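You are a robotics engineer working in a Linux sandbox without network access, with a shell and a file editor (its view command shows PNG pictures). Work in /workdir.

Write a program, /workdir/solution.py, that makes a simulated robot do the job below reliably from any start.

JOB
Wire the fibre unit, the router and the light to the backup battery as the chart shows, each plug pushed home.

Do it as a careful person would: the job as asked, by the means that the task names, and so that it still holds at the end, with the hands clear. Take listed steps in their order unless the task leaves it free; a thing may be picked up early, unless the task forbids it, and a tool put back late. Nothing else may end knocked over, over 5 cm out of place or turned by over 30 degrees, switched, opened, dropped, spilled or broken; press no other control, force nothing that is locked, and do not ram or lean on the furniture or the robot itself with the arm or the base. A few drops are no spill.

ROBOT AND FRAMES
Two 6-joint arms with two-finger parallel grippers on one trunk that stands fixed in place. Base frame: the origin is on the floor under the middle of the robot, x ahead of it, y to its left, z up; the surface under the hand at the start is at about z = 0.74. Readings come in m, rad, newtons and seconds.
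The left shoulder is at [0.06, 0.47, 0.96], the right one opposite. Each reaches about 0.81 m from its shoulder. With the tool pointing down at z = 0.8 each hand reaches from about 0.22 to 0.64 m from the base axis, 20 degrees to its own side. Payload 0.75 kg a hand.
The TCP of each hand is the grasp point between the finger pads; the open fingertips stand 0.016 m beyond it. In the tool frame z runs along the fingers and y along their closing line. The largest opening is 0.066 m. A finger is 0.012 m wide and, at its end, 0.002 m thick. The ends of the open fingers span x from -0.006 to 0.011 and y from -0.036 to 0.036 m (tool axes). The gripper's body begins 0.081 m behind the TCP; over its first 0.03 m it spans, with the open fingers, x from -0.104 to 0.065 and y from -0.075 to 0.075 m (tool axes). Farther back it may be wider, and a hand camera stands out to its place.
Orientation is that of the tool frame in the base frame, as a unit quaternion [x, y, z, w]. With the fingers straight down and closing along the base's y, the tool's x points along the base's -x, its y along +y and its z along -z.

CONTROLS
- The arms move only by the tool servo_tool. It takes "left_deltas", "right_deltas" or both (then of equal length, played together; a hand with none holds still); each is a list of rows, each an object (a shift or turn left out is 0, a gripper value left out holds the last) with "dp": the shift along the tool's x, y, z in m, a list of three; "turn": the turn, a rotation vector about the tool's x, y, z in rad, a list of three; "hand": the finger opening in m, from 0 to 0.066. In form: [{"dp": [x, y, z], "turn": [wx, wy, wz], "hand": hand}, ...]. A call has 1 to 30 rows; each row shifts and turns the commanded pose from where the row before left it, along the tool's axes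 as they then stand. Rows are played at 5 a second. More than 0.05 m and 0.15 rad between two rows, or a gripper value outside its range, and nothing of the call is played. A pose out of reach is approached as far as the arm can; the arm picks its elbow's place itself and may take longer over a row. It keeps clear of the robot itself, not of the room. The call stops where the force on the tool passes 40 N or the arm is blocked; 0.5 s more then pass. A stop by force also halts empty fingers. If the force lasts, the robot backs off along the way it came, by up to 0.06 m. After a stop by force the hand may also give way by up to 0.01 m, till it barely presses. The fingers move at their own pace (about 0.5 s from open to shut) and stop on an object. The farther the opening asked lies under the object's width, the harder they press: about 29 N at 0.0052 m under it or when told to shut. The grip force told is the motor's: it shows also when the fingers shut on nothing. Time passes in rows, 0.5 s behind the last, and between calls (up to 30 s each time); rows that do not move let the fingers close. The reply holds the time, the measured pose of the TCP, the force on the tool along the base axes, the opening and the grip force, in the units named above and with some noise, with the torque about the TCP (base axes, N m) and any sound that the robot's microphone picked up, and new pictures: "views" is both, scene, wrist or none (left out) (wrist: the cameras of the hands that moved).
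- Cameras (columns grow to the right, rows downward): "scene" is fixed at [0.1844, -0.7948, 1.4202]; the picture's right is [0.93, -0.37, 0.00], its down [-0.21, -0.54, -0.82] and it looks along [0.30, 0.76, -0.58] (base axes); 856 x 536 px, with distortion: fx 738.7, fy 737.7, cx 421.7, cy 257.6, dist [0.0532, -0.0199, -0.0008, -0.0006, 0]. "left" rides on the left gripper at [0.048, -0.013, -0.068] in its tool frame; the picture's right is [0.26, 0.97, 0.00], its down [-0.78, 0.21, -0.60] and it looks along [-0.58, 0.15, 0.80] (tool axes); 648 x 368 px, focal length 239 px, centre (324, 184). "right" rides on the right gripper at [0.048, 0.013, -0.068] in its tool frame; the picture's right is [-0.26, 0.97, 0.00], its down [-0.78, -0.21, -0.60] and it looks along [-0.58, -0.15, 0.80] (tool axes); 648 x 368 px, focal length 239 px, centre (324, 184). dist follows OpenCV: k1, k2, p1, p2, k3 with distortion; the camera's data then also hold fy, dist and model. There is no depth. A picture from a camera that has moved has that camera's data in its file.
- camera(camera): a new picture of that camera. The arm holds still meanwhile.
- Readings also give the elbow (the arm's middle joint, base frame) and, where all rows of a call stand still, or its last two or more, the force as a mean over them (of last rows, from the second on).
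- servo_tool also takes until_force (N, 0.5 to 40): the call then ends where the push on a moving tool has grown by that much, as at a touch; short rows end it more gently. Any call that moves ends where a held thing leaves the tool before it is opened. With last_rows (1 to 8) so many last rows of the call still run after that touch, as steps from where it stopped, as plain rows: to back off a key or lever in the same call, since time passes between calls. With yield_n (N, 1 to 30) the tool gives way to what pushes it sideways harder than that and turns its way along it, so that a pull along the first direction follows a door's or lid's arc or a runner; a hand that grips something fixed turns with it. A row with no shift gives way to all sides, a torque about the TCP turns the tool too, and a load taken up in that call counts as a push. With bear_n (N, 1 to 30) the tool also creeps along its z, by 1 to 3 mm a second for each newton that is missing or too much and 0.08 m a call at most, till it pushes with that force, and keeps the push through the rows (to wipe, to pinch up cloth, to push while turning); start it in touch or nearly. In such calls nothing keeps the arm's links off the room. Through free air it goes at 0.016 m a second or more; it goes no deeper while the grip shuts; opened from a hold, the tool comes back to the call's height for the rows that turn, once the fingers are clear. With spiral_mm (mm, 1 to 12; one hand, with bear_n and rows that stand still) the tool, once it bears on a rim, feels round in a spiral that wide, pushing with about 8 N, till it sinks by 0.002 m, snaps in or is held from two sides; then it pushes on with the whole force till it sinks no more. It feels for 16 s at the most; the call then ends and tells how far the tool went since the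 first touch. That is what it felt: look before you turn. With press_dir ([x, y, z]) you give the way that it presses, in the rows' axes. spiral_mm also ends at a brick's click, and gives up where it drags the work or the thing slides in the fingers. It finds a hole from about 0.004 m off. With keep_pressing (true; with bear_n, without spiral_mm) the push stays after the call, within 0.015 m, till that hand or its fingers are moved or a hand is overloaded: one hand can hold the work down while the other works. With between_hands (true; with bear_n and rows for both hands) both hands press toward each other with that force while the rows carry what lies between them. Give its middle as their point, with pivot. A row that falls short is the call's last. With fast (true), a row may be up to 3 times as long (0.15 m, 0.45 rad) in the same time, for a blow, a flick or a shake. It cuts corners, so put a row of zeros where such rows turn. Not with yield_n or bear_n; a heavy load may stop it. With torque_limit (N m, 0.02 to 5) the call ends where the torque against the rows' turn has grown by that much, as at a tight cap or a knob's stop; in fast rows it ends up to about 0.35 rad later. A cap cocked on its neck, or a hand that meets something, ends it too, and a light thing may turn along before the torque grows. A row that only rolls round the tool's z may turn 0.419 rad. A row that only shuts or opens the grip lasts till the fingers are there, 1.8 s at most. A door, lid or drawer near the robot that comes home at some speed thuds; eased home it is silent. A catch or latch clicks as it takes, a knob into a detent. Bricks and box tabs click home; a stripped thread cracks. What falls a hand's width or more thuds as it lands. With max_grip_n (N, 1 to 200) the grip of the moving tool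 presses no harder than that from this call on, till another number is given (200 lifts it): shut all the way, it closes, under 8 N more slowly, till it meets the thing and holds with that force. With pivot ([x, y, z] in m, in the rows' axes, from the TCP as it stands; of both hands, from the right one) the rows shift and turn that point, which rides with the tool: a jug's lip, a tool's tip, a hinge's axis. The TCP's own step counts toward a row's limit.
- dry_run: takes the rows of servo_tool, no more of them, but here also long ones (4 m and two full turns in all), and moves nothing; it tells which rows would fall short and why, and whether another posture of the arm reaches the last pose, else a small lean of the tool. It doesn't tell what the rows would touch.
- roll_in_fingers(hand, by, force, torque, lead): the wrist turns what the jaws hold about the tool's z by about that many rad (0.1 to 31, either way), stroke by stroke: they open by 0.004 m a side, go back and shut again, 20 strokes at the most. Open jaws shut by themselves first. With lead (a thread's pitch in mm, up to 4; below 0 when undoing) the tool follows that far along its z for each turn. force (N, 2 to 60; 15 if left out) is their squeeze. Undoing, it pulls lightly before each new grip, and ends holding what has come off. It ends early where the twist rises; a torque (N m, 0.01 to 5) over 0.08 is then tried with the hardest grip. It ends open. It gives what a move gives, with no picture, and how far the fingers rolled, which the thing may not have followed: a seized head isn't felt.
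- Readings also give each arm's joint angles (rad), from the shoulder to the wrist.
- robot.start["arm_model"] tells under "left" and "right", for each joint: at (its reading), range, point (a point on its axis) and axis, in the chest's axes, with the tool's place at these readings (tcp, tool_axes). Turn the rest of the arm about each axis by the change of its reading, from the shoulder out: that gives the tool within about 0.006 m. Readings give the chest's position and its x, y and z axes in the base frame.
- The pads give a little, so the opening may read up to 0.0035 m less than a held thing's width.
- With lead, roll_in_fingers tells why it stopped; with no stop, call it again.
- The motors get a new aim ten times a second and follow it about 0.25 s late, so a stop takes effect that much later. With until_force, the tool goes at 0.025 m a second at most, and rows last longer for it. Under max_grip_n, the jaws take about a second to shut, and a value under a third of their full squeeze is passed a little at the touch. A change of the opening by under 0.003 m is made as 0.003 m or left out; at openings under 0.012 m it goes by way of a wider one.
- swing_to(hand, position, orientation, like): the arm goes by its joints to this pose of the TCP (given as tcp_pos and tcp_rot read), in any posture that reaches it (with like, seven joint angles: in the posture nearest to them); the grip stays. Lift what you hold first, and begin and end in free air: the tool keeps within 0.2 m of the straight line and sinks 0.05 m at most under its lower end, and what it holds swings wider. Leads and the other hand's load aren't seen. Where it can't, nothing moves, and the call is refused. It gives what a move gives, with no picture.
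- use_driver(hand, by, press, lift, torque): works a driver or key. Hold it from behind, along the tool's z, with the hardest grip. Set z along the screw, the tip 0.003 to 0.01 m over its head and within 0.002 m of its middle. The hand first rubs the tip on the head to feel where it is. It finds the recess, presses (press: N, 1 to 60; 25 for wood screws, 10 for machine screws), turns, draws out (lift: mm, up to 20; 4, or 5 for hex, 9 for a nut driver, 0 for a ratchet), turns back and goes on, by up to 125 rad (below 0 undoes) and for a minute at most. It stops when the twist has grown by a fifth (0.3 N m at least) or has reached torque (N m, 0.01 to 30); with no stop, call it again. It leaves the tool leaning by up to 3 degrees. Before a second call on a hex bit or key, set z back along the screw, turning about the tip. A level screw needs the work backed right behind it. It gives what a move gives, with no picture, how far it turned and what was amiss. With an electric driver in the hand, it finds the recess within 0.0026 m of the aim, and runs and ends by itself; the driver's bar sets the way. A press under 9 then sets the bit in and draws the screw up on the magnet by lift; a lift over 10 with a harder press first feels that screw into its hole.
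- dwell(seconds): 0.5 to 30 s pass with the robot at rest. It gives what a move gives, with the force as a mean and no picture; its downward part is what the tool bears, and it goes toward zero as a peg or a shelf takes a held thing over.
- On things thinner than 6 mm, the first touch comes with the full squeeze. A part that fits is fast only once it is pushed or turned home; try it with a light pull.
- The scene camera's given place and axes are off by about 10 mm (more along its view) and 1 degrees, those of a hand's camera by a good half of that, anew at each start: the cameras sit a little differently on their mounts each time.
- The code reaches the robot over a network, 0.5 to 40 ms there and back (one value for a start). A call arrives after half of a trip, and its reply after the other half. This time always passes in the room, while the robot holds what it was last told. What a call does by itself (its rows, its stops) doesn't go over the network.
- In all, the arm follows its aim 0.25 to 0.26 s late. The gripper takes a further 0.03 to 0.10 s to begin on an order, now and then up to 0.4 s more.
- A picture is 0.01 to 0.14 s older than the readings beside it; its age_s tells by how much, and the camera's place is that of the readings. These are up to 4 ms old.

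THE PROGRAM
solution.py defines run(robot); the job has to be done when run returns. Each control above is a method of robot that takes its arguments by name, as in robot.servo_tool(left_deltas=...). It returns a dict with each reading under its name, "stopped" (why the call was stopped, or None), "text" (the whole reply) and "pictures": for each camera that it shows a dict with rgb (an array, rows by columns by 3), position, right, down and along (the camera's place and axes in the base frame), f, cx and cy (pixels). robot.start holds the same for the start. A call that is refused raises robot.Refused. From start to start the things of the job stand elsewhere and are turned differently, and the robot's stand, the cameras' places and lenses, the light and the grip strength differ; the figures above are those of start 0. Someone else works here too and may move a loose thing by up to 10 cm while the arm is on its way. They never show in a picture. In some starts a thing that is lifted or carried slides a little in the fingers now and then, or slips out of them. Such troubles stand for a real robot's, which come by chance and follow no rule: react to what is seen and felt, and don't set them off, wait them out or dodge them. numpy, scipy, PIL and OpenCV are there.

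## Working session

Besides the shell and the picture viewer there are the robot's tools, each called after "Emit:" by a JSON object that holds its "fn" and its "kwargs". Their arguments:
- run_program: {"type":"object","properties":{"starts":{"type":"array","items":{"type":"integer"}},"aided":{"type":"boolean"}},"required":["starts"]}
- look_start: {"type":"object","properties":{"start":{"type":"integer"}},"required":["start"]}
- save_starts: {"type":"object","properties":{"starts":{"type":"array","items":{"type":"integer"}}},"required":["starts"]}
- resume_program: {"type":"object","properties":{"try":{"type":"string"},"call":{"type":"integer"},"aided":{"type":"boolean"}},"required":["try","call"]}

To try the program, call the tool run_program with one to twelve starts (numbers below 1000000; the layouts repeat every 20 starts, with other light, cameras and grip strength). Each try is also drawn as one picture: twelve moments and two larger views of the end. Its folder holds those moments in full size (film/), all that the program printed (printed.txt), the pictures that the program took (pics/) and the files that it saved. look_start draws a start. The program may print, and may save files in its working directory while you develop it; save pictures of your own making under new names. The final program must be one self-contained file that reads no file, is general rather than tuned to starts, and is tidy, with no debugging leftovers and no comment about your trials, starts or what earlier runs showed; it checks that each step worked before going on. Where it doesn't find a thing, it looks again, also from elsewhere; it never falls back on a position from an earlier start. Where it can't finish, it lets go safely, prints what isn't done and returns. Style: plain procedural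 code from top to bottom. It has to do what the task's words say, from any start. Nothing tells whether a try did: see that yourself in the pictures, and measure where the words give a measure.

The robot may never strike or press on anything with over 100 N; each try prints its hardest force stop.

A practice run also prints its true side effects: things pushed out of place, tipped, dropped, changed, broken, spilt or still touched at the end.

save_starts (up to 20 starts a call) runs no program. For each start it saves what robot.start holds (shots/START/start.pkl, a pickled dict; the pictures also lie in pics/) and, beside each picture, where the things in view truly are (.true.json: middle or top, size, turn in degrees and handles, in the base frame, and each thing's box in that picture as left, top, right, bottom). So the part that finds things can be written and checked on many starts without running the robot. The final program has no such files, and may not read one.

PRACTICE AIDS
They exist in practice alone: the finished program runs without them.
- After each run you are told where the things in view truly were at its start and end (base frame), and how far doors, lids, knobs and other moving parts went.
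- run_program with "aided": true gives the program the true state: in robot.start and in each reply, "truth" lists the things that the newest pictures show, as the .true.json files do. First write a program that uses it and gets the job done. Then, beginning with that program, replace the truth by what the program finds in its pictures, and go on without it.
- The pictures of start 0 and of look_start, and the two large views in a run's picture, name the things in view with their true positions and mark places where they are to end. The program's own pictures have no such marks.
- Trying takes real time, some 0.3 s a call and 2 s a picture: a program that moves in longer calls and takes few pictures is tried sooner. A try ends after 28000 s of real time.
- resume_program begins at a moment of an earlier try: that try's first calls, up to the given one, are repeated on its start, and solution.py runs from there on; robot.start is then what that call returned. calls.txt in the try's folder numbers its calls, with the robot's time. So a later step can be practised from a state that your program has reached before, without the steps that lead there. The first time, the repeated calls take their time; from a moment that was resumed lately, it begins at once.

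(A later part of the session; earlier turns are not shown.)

View /workdir/tmp/m0.png

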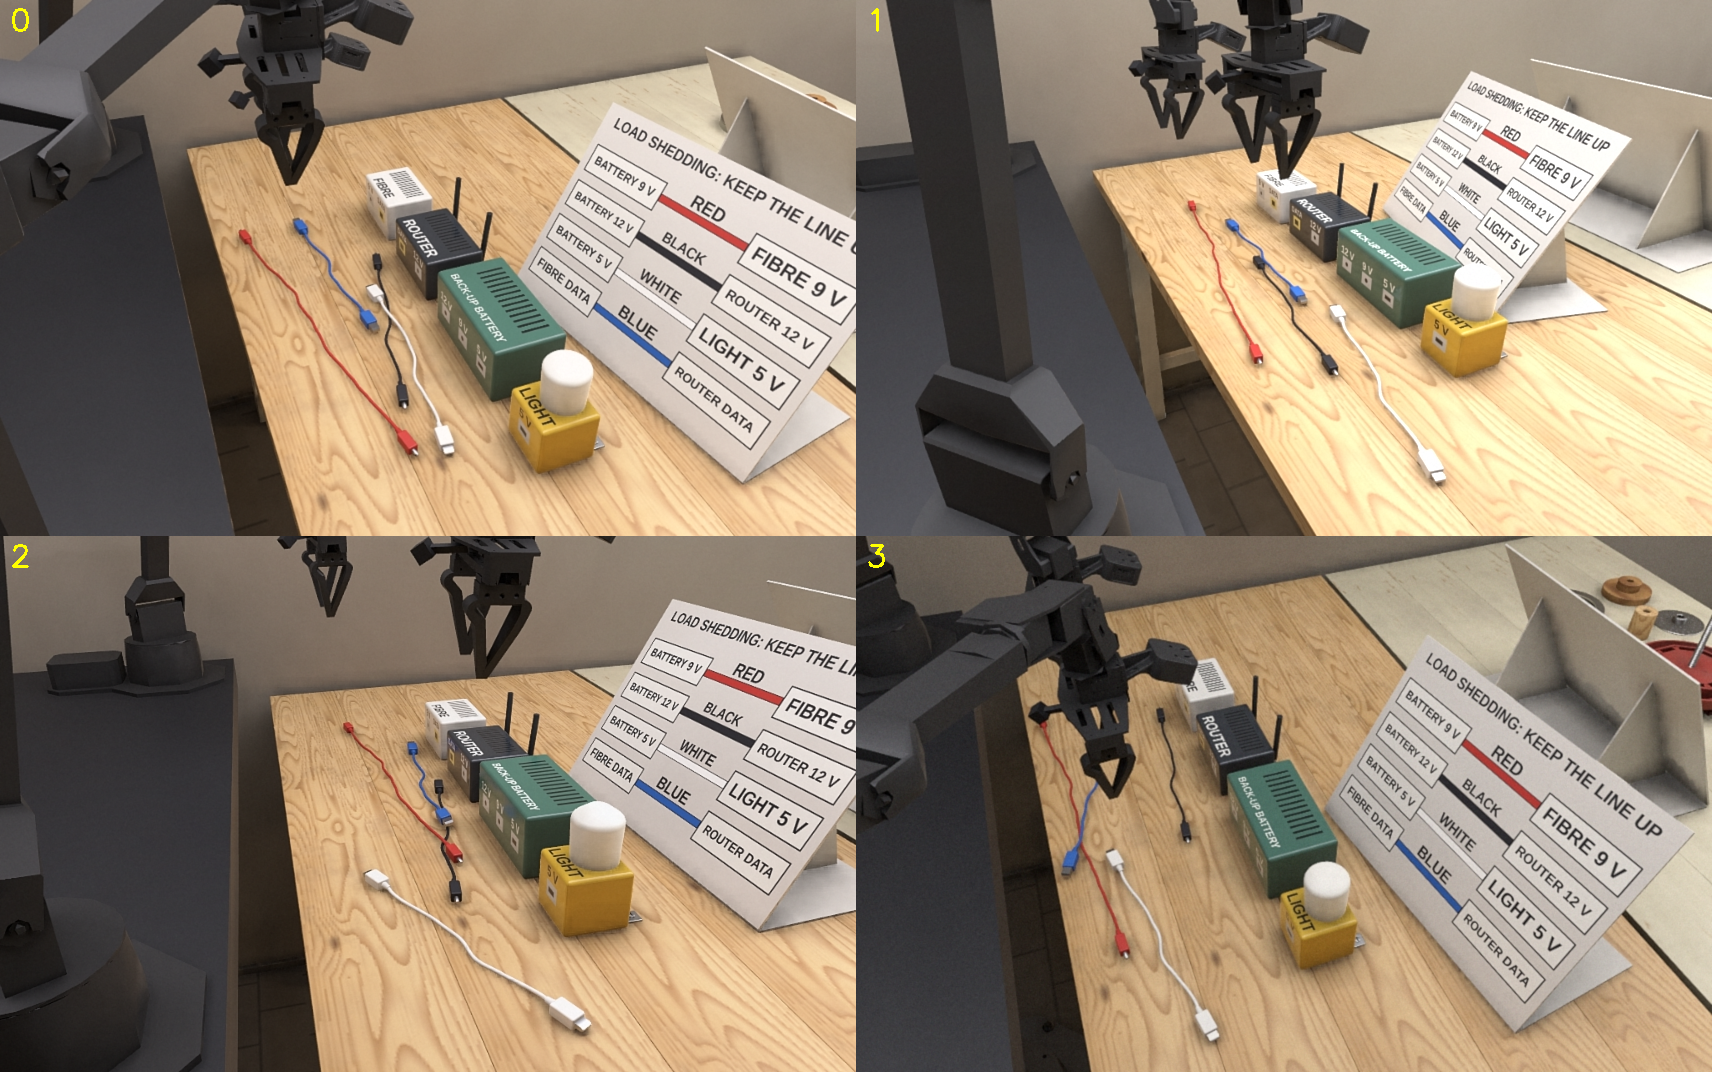

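View /workdir/tmp/m1.png

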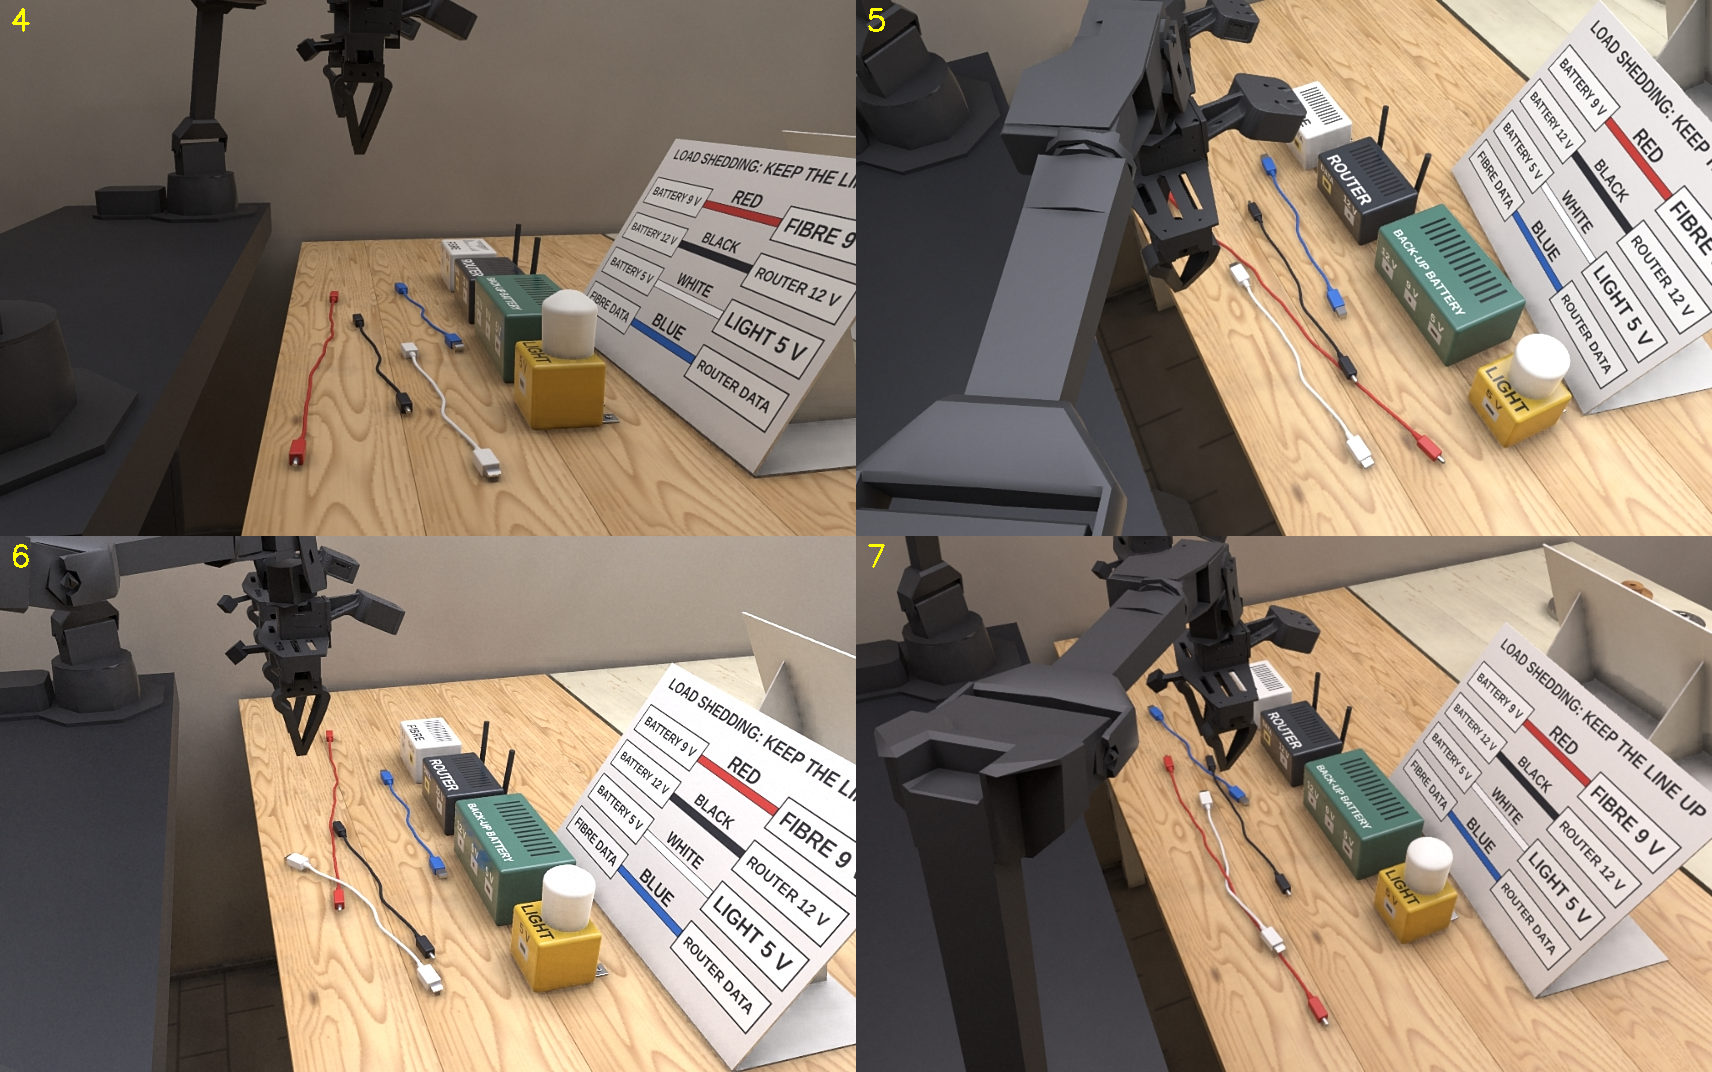

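View /workdir/tmp/m2.png

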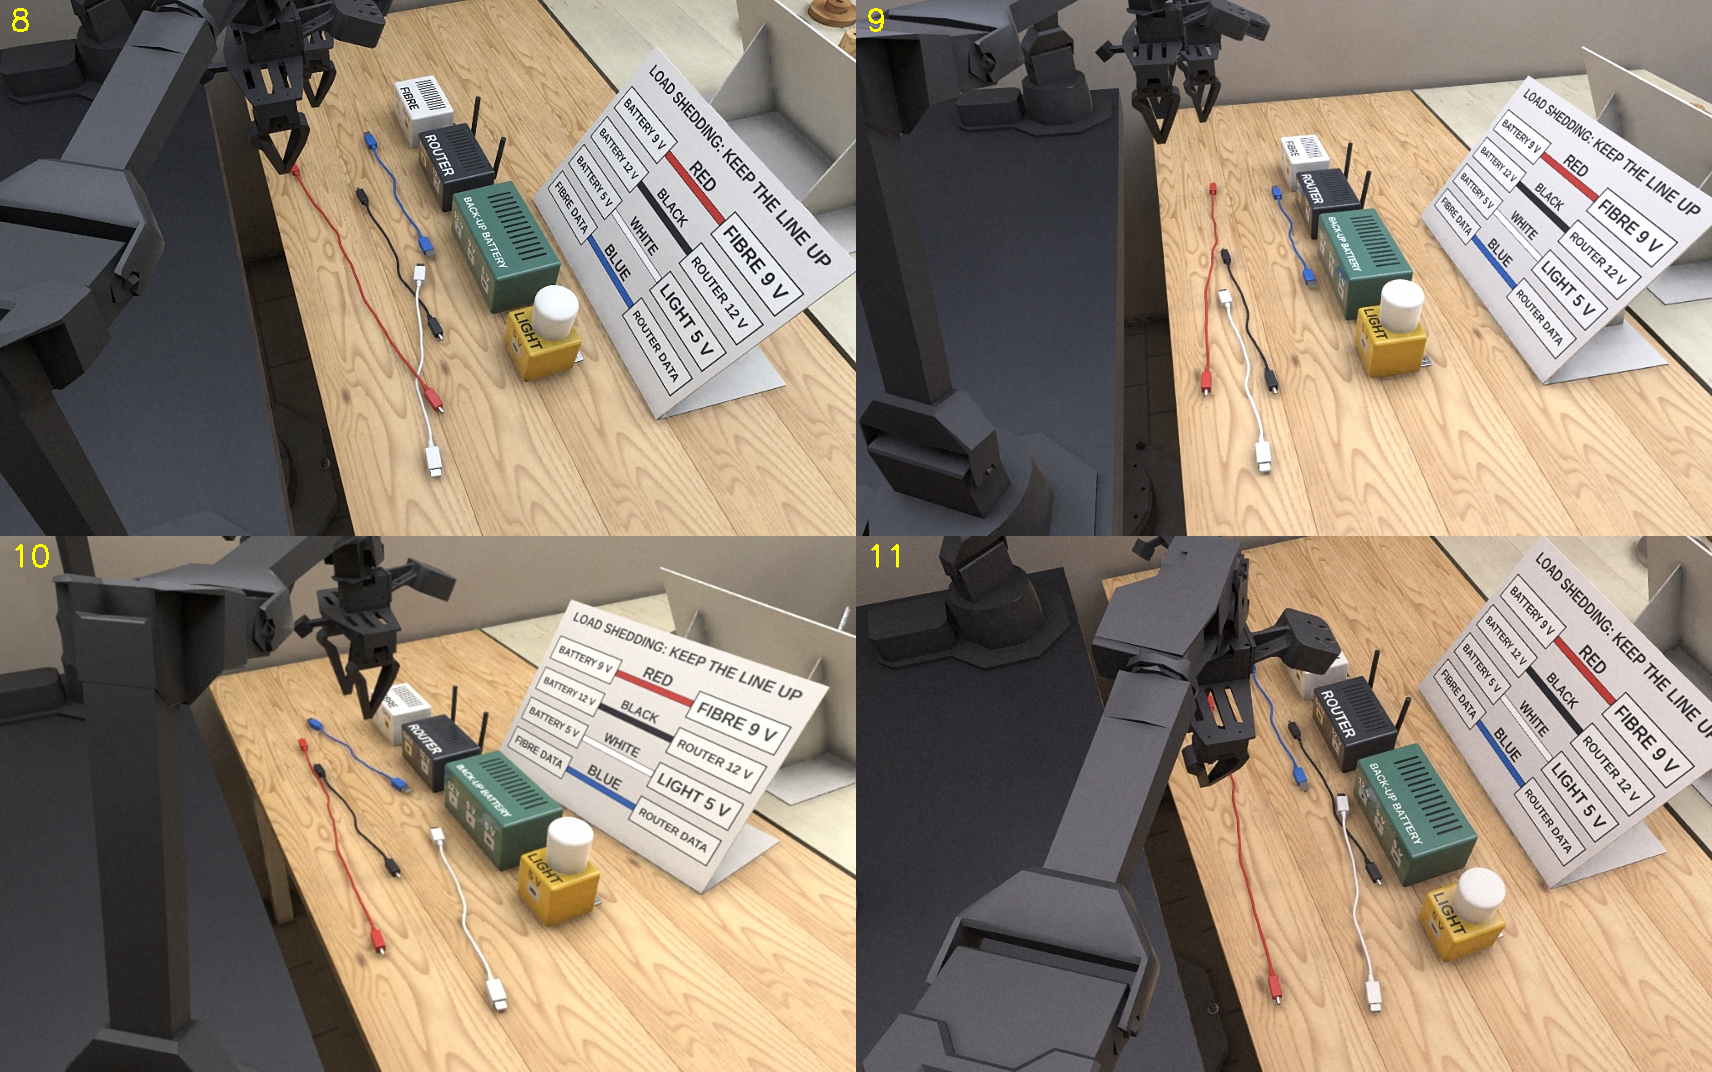

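View /workdir/tmp/m3.png

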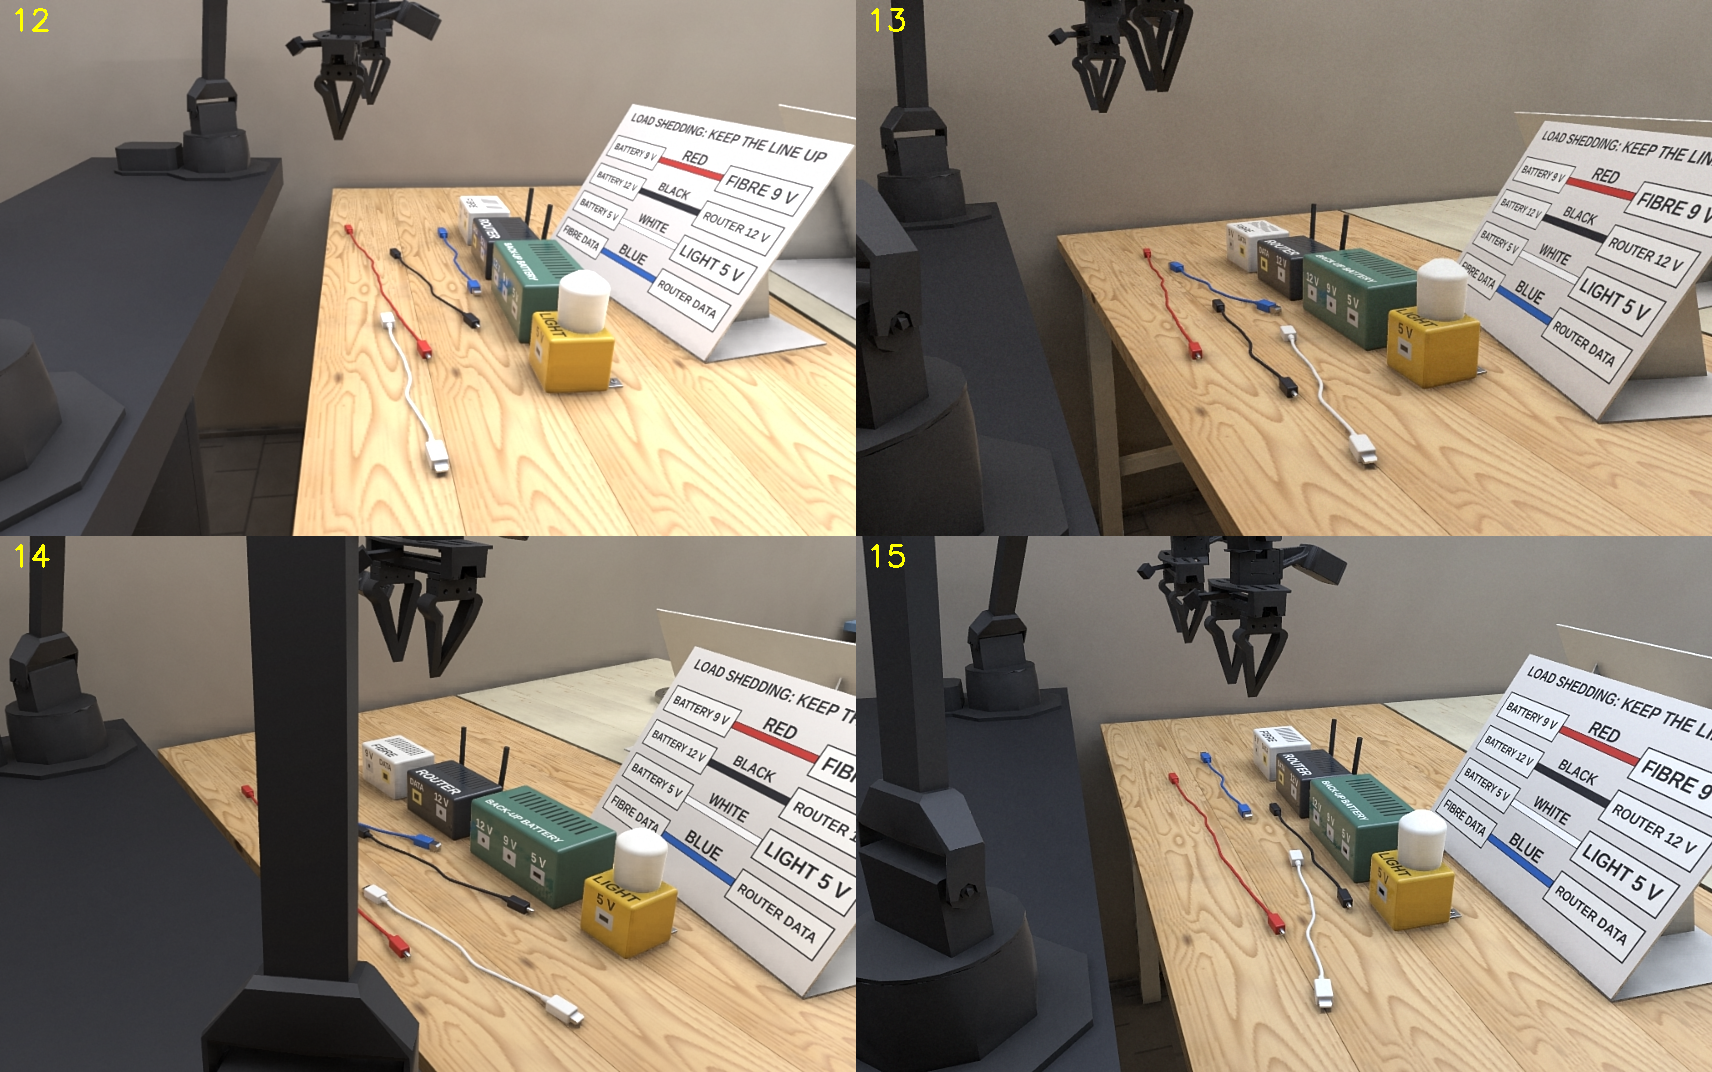

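View /workdir/tmp/m4.png

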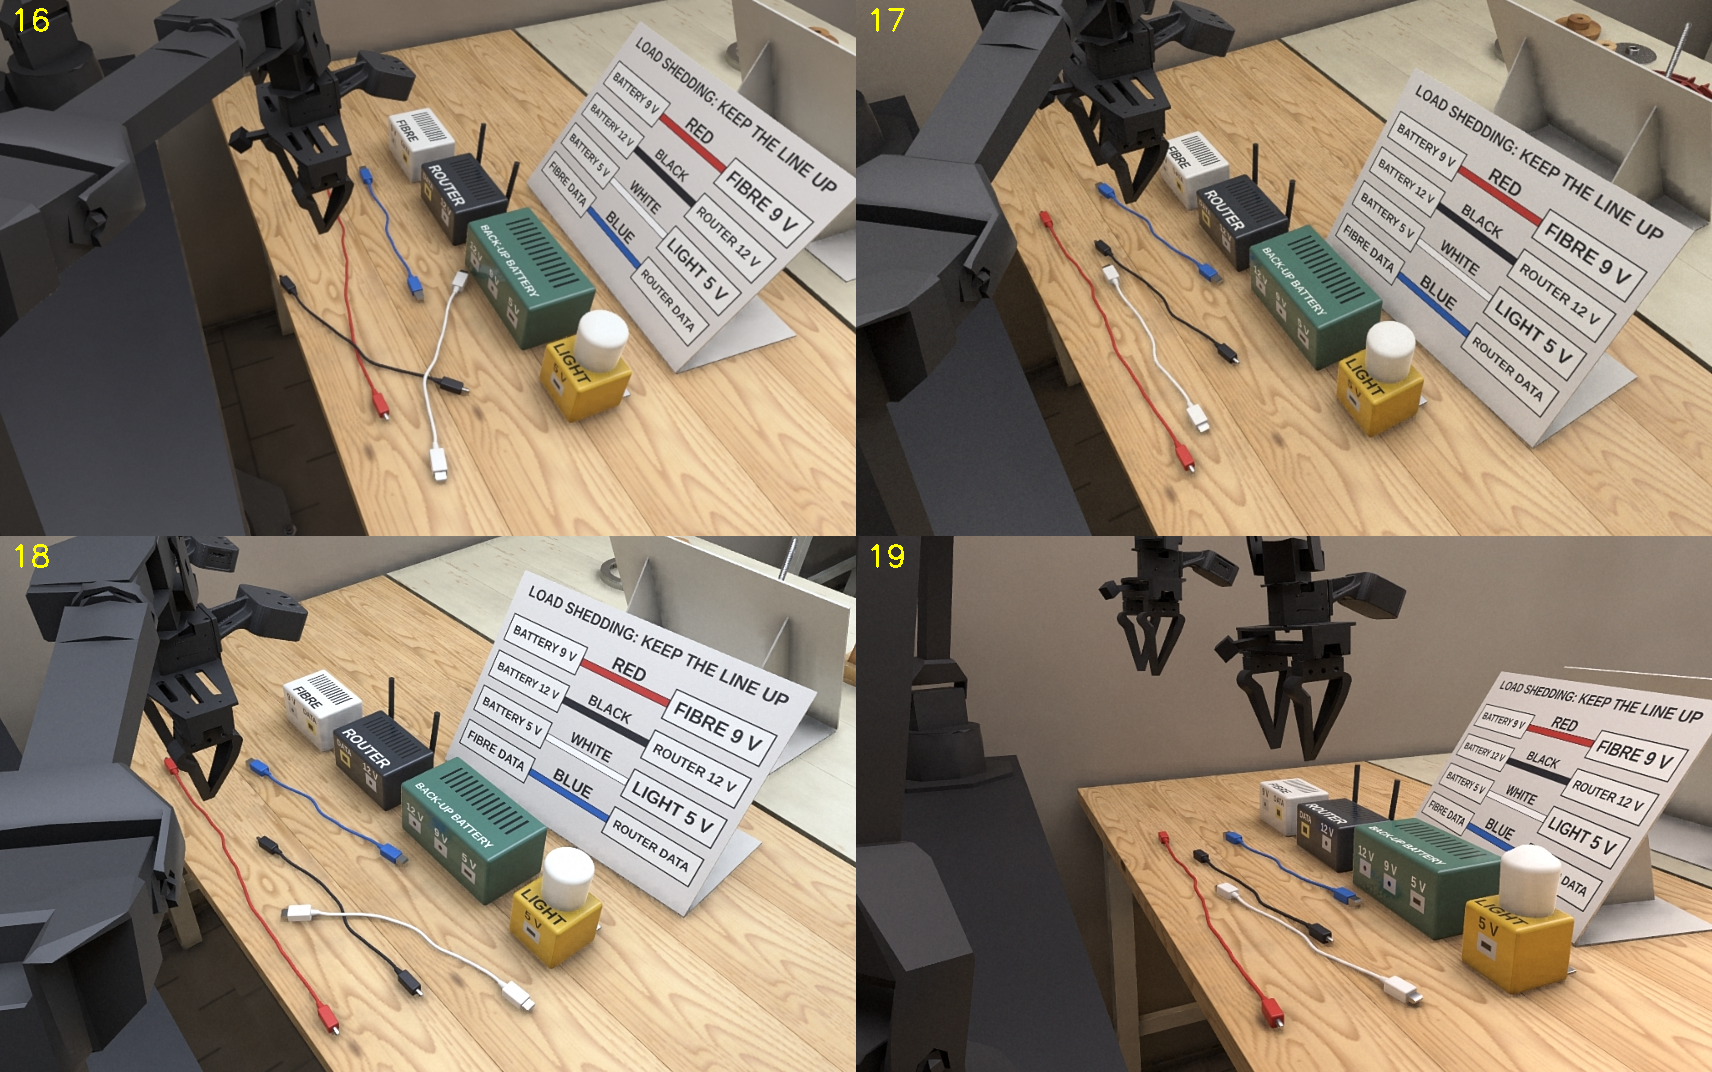

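```bash
cd /workdir; cat > tmp/t.py <<'E'
import pickle,json,numpy as np
np.set_printoptions(precision=3,suppress=True,linewidth=200)
for i in range(20):
    s=pickle.load(open(f'shots/{i}/start.pkl','rb'))
    th={}
    for c in ['scene','left','right']:
        for t in json.load(open(f'shots/{i}/pics/000_{c}.true.json'))['things']:
            th[(t['name'],tuple(t['centre']))]=t
    P=s['pictures']
    print(i,'L',s['left_tcp_pos'],'R',s['right_tcp_pos'],'chest',s['chest position'],'sh',s['arm_model']['left']['point'][1],'cam',P['scene']['position'],'f',P['scene']['f'],P['left']['f'],P['right']['f'],P['left']['rgb'].shape,P['left'].get('dist'))
    print('   ',' | '.join(f"{k[0].split()[0]} {k[1][0]:.3f},{k[1][1]:.3f},{k[1][2]:.3f} y{t['yaw']:.0f} t{t['tilt']}" for k,t in sorted(th.items()) if 'plug' in k[0]), set(k[0] for k in th if 'plug' not in k[0] and 'lead' not in k[0]))
E
python3 tmp/t.py
```

```text
0 L [0.3455, 0.078, 0.9862] R [0.299, -0.1903, 1.115] chest [0.0, 0.0, 0.9599] sh [0.06, 0.47, 0.0] cam [ 0.184 -0.795  1.42 ] f 738.7 238.6 238.6 (368, 648, 3) None
    black 0.405,-0.171,0.746 y168 t90 | black 0.468,0.114,0.746 y-12 t90 | blue 0.381,0.257,0.746 y6 t90 | blue 0.411,-0.016,0.746 y-174 t90 | red 0.289,0.260,0.746 y11 t90 | red 0.384,-0.243,0.746 y-169 t90 | white 0.427,-0.253,0.746 y173 t90 | white 0.439,0.037,0.747 y6 t87 set()
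1 L [0.3428, 0.0888, 0.9863] R [0.3592, -0.2143, 1.0277] chest [-0.0, 0.0001, 0.9599] sh [0.06, 0.47, 0.0] cam [ 0.091 -0.802  1.256] f 612.4 238.6 238.6 (368, 648, 3) None
    black 0.424,-0.249,0.746 y174 t90 | black 0.453,0.041,0.746 y-4 t90 | blue 0.466,-0.078,0.746 y176 t90 | blue 0.468,0.197,0.746 y2 t90 | red 0.348,-0.186,0.746 y171 t90 | red 0.429,0.319,0.746 y-9 t90 | white 0.437,-0.437,0.746 y169 t90 | white 0.494,-0.152,0.746 y-11 t90 set()
2 L [0.3324, 0.1237, 1.0218] R [0.4278, -0.281, 1.0385] chest [0.0001, 0.0001, 0.96] sh [0.06, 0.47, 0.0] cam [ 0.227 -0.901  1.201] f 702.8 238.6 238.6 (368, 648, 3) None
    black 0.418,-0.228,0.746 y169 t90 | black 0.473,0.058,0.746 y-11 t90 | blue 0.453,-0.049,0.750 y-177 t93 | blue 0.469,0.225,0.746 y-6 t90 | red 0.376,0.362,0.746 y8 t90 | red 0.440,-0.145,0.747 y-172 t87 | white 0.335,-0.181,0.746 y25 t90 | white 0.460,-0.444,0.746 y-155 t90 {'wiring chart'}
3 L [0.3288, 0.1308, 0.9876] R [0.3357, -0.1116, 0.9868] chest [0.0, 0.0001, 0.96] sh [0.06, 0.47, 0.0] cam [ 0.297 -0.759  1.52 ] f 716.4 238.6 238.6 (368, 648, 3) None
    black 0.433,-0.009,0.746 y174 t90 | black 0.465,0.280,0.746 y-6 t90 | blue 0.265,-0.010,0.747 y156 t87 | blue 0.350,0.251,0.746 y-17 t90 | red 0.268,0.336,0.746 y4 t90 | red 0.305,-0.174,0.746 y-177 t90 | white 0.324,-0.030,0.746 y10 t90 | white 0.375,-0.316,0.746 y-170 t90 set()
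4 L [0.3323, 0.1231, 1.0521] R [0.3506, -0.2287, 1.0263] chest [0.0, -0.0, 0.96] sh [0.06, 0.47, 0.0] cam [ 0.323 -0.96   1.069] f 712.5 238.6 238.6 (368, 648, 3) None
    black 0.346,0.021,0.746 y8 t90 | black 0.385,-0.267,0.746 y-172 t90 | blue 0.424,0.187,0.746 y9 t90 | blue 0.469,-0.085,0.746 y-171 t90 | red 0.278,-0.361,0.746 y176 t90 | red 0.311,0.150,0.746 y-4 t90 | white 0.407,-0.112,0.746 y8 t90 | white 0.446,-0.401,0.746 y-172 t90 {'wiring chart'}
5 L [0.3303, 0.1281, 0.9874] R [0.265, -0.1181, 1.0763] chest [0.0001, 0.0001, 0.9599] sh [0.06, 0.47, 0.0] cam [ 0.192 -0.497  1.528] f 721.7 238.6 238.6 (368, 648, 3) None
    black 0.444,-0.120,0.750 y178 t93 | black 0.449,0.171,0.746 y-1 t90 | blue 0.480,-0.023,0.746 y174 t90 | blue 0.508,0.250,0.746 y-6 t90 | red 0.352,0.245,0.746 y14 t90 | red 0.478,-0.250,0.746 y-166 t90 | white 0.383,0.073,0.746 y4 t90 | white 0.405,-0.217,0.746 y-176 t90 set()
6 L [0.3363, 0.1128, 1.0079] R [0.3344, -0.115, 1.0084] chest [0.0002, 0.0, 0.9599] sh [0.06, 0.47, 0.0] cam [ 0.271 -0.831  1.32 ] f 738.7 238.6 238.6 (368, 648, 3) None
    black 0.406,0.099,0.746 y10 t90 | black 0.459,-0.188,0.746 y-169 t90 | blue 0.511,0.244,0.746 y2 t90 | blue 0.520,-0.031,0.746 y-178 t90 | red 0.377,-0.072,0.746 y173 t90 | red 0.445,0.435,0.746 y-8 t90 | white 0.337,0.026,0.747 y37 t87 | white 0.449,-0.238,0.746 y-169 t90 set()
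7 L [0.3287, 0.132, 1.0316] R [0.3279, -0.1331, 1.0151] chest [-0.0001, 0.0, 0.9601] sh [0.06, 0.47, 0.0] cam [ 0.154 -0.696  1.472] f 677.0 238.6 238.6 (368, 648, 3) None
    black 0.405,0.156,0.747 y-8 t89 | black 0.406,-0.135,0.746 y-179 t90 | blue 0.362,0.333,0.746 y10 t90 | blue 0.417,0.064,0.746 y-167 t90 | red 0.340,0.183,0.746 y-6 t90 | red 0.364,-0.327,0.746 y-177 t90 | white 0.354,-0.216,0.750 y-170 t90 | white 0.366,0.071,0.746 y-9 t90 {'wiring chart'}
8 L [0.3333, 0.1192, 0.9877] R [0.2613, -0.1262, 1.0974] chest [-0.0001, 0.0, 0.9599] sh [0.06, 0.47, 0.0] cam [ 0.248 -0.662  1.534] f 657.0 238.6 238.6 (368, 648, 3) None
    black 0.387,0.122,0.746 y6 t90 | black 0.419,-0.168,0.746 y-174 t90 | blue 0.438,0.257,0.746 y4 t90 | blue 0.455,-0.017,0.746 y-176 t90 | red 0.290,0.229,0.746 y10 t90 | red 0.380,-0.275,0.747 y-165 t87 | white 0.354,-0.351,0.746 y171 t90 | white 0.427,-0.070,0.747 y-21 t87 set()
9 L [0.3326, 0.1214, 0.9871] R [0.2715, -0.1023, 1.0607] chest [-0.0001, 0.0001, 0.9598] sh [0.06, 0.47, 0.0] cam [ 0.27  -0.79   1.374] f 599.4 238.6 238.6 (368, 648, 3) None
    black 0.346,0.024,0.746 y5 t90 | black 0.370,-0.267,0.746 y-176 t90 | blue 0.474,-0.062,0.746 y180 t90 | blue 0.474,0.213,0.746 y0 t90 | red 0.283,-0.252,0.746 y172 t90 | red 0.351,0.255,0.746 y-8 t90 | white 0.331,-0.087,0.746 y4 t90 | white 0.338,-0.378,0.746 y176 t90 set()
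10 L [0.3153, 0.1621, 1.0805] R [0.3363, -0.1091, 1.0324] chest [-0.0001, -0.0001, 0.9601] sh [0.06, 0.47, 0.0] cam [ 0.141 -0.734  1.353] f 639.1 238.6 238.6 (368, 648, 3) None
    black 0.353,0.193,0.746 y3 t90 | black 0.370,-0.098,0.746 y-177 t90 | blue 0.396,0.357,0.746 y14 t90 | blue 0.462,0.090,0.746 y-166 t90 | red 0.300,-0.217,0.746 y174 t90 | red 0.352,0.292,0.746 y-6 t90 | white 0.394,-0.347,0.746 y167 t90 | white 0.459,-0.063,0.746 y-13 t90 set()
11 L [0.3231, 0.1456, 1.0658] R [0.2665, -0.1162, 1.0912] chest [-0.0001, 0.0001, 0.9599] sh [0.06, 0.47, 0.0] cam [ 0.205 -0.517  1.556] f 652.0 238.6 238.6 (368, 648, 3) None
    black 0.465,0.158,0.746 y2 t90 | black 0.475,-0.134,0.746 y-178 t90 | blue 0.438,0.062,0.746 y179 t90 | blue 0.445,0.337,0.746 y-1 t90 | red 0.287,-0.243,0.746 y173 t90 | red 0.348,0.265,0.746 y-7 t90 | white 0.402,-0.292,0.746 y164 t90 | white 0.480,-0.012,0.747 y-17 t88 set()
12 L [0.3726, 0.1911, 1.0265] R [0.3361, -0.1102, 1.0183] chest [-0.0, 0.0001, 0.96] sh [0.06, 0.47, 0.0] cam [ 0.355 -0.878  1.135] f 617.7 238.6 238.6 (368, 648, 3) None
    black 0.415,0.172,0.746 y18 t90 | black 0.503,-0.106,0.746 y-162 t90 | blue 0.517,0.285,0.746 y3 t90 | blue 0.529,0.010,0.746 y-177 t90 | red 0.332,0.319,0.746 y11 t90 | red 0.429,-0.183,0.746 y-169 t90 | white 0.387,-0.098,0.746 y6 t90 | white 0.418,-0.388,0.746 y-174 t90 set()
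13 L [0.3136, 0.166, 1.0407] R [0.3136, -0.1646, 1.0725] chest [0.0001, -0.0001, 0.9601] sh [0.06, 0.47, 0.0] cam [ 0.142 -0.823  1.076] f 676.5 238.6 238.6 (368, 648, 3) None
    black 0.421,-0.230,0.746 y175 t90 | black 0.444,0.061,0.746 y-5 t90 | blue 0.448,0.296,0.746 y8 t90 | blue 0.508,0.028,0.746 y-161 t90 | red 0.361,-0.089,0.746 y173 t90 | red 0.426,0.419,0.746 y-9 t90 | white 0.428,-0.370,0.746 y168 t90 | white 0.489,-0.085,0.746 y-12 t90 set()
14 L [0.3316, 0.1235, 0.9876] R [0.3166, -0.16, 1.0859] chest [-0.0002, -0.0001, 0.96] sh [0.06, 0.47, 0.0] cam [-0.035 -0.738  1.244] f 728.5 238.6 238.6 (368, 648, 3) None
    black 0.402,0.142,0.746 y14 t90 | black 0.472,-0.141,0.746 y-166 t90 | blue 0.364,0.317,0.746 y21 t90 | blue 0.464,0.061,0.746 y-159 t90 | red 0.303,-0.137,0.746 y179 t90 | red 0.311,0.374,0.746 y-1 t90 | white 0.334,-0.026,0.746 y10 t90 | white 0.387,-0.313,0.746 y-170 t90 set()
15 L [0.345, 0.0803, 1.0383] R [0.3607, -0.2126, 1.0267] chest [-0.0001, 0.0, 0.9601] sh [0.06, 0.47, 0.0] cam [ 0.18  -0.948  1.202] f 694.1 238.6 238.6 (368, 648, 3) None
    black 0.475,0.035,0.746 y1 t90 | black 0.476,-0.257,0.746 y174 t90 | blue 0.419,0.318,0.746 y1 t90 | blue 0.426,0.043,0.746 y-179 t90 | red 0.340,0.222,0.746 y4 t90 | red 0.377,-0.288,0.746 y-176 t90 | white 0.385,-0.420,0.746 y165 t90 | white 0.453,-0.138,0.746 y-10 t90 set()
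16 L [0.3274, 0.1339, 1.0267] R [0.3215, -0.1476, 1.0095] chest [-0.0001, -0.0001, 0.96] sh [0.06, 0.47, 0.0] cam [ 0.22  -0.672  1.446] f 664.8 238.6 238.6 (368, 648, 3) None
    black 0.300,0.008,0.746 y14 t90 | black 0.446,-0.237,0.746 y-134 t90 | blue 0.468,-0.062,0.746 y176 t90 | blue 0.488,0.212,0.746 y-4 t90 | red 0.354,-0.231,0.746 y-178 t90 | red 0.429,0.274,0.746 y-8 t90 | white 0.389,-0.325,0.747 y165 t90 | white 0.532,-0.077,0.746 y-43 t90 set()
17 L [0.3449, 0.0809, 1.0343] R [0.3142, -0.1632, 1.0998] chest [-0.0, -0.0001, 0.9599] sh [0.06, 0.47, 0.0] cam [ 0.157 -0.727  1.507] f 738.7 238.6 238.6 (368, 648, 3) None
    black 0.352,0.148,0.746 y13 t90 | black 0.419,-0.136,0.746 y-167 t90 | blue 0.408,0.284,0.746 y12 t90 | blue 0.466,0.016,0.746 y-168 t90 | red 0.299,0.261,0.746 y1 t90 | red 0.304,-0.251,0.746 y-179 t90 | white 0.341,-0.206,0.746 y180 t90 | white 0.341,0.085,0.746 y0 t90 set()
18 L [0.3229, 0.1452, 1.0153] R [0.2765, -0.0875, 1.0592] chest [0.0, 0.0, 0.96] sh [0.06, 0.47, 0.0] cam [ 0.118 -0.605  1.487] f 738.7 238.6 238.6 (368, 648, 3) None
    black 0.390,0.085,0.746 y14 t90 | black 0.413,-0.204,0.746 y-177 t90 | blue 0.457,0.241,0.746 y12 t90 | blue 0.513,-0.028,0.746 y-168 t90 | red 0.316,-0.188,0.746 y176 t90 | red 0.353,0.322,0.746 y-4 t90 | white 0.365,-0.043,0.747 y54 t87 | white 0.498,-0.288,0.746 y-173 t90 set()
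19 L [0.325, 0.1407, 1.0347] R [0.3756, -0.1826, 0.9882] chest [0.0, -0.0, 0.96] sh [0.06, 0.47, 0.0] cam [ 0.112 -0.698  1.09 ] f 654.9 238.6 238.6 (368, 648, 3) None
    black 0.396,0.177,0.746 y9 t90 | black 0.443,-0.110,0.746 y-171 t90 | blue 0.470,0.236,0.746 y11 t90 | blue 0.521,-0.034,0.746 y-169 t90 | red 0.332,-0.228,0.746 y176 t90 | red 0.368,0.282,0.746 y-4 t90 | white 0.388,0.040,0.746 y14 t90 | white 0.459,-0.242,0.746 y-166 t90 set()
```

```bash
cd /workdir; grep -ho '{"name": "wiring chart"[^}]*}' shots/*/pics/*.true.json; cat > tmp/mont2.py <<'E'
import pickle,cv2,numpy as np
ims=[]
for i in [1,5,12,16]:
    s=pickle.load(open(f'shots/{i}/start.pkl','rb'))
    ims.append(np.hstack([s['pictures'][c]['rgb'][::-1,::-1,::-1] for c in ['left','right']]))
cv2.imwrite('tmp/w.png',np.vstack(ims))
s=pickle.load(open(f'shots/14/start.pkl','rb'))
im=s['pictures']['scene']['rgb'][:,:,::-1]
cv2.imwrite('tmp/z.png',cv2.resize(im[170:510,340:720],None,fx=4,fy=4,interpolation=cv2.INTER_CUBIC))
E
python3 tmp/mont2.py
```

```text
{"name": "wiring chart", "centre": [0.785, -0.162, 0.873], "size": [0.42, 0.193, 0.265], "yaw": -86.0, "tilt": 0, "foot_top_z": [0.74, 1.005], "box": [71, 198, 233, 368]}
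{"name": "wiring chart", "centre": [0.785, -0.162, 0.873], "size": [0.42, 0.193, 0.265], "yaw": -86.0, "tilt": 0, "foot_top_z": [0.74, 1.005], "box": [316, 187, 648, 368]}
{"name": "wiring chart", "centre": [0.785, -0.162, 0.873], "size": [0.42, 0.193, 0.265], "yaw": -86.0, "tilt": 0, "foot_top_z": [0.74, 1.005], "box": [568, 61, 877, 398]}
{"name": "wiring chart", "centre": [0.753, -0.227, 0.873], "size": [0.42, 0.193, 0.265], "yaw": -86.0, "tilt": 0, "foot_top_z": [0.74, 1.005], "box": [22, 223, 212, 368]}
{"name": "wiring chart", "centre": [0.753, -0.227, 0.873], "size": [0.42, 0.193, 0.265], "yaw": -86.0, "tilt": 0, "foot_top_z": [0.74, 1.005], "box": [260, 216, 522, 368]}
{"name": "wiring chart", "centre": [0.753, -0.227, 0.873], "size": [0.42, 0.193, 0.265], "yaw": -86.0, "tilt": 0, "foot_top_z": [0.74, 1.005], "box": [583, 137, 876, 480]}
{"name": "wiring chart", "centre": [0.729, -0.218, 0.873], "size": [0.42, 0.193, 0.265], "yaw": -96.0, "tilt": 0, "foot_top_z": [0.74, 1.005], "box": [35, 212, 238, 368]}
{"name": "wiring chart", "centre": [0.729, -0.218, 0.873], "size": [0.42, 0.193, 0.265], "yaw": -96.0, "tilt": 0, "foot_top_z": [0.74, 1.005], "box": [226, 223, 480, 368]}
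{"name": "wiring chart", "centre": [0.729, -0.218, 0.873], "size": [0.42, 0.193, 0.265], "yaw": -96.0, "tilt": 0, "foot_top_z": [0.74, 1.005], "box": [533, 83, 877, 465]}
```

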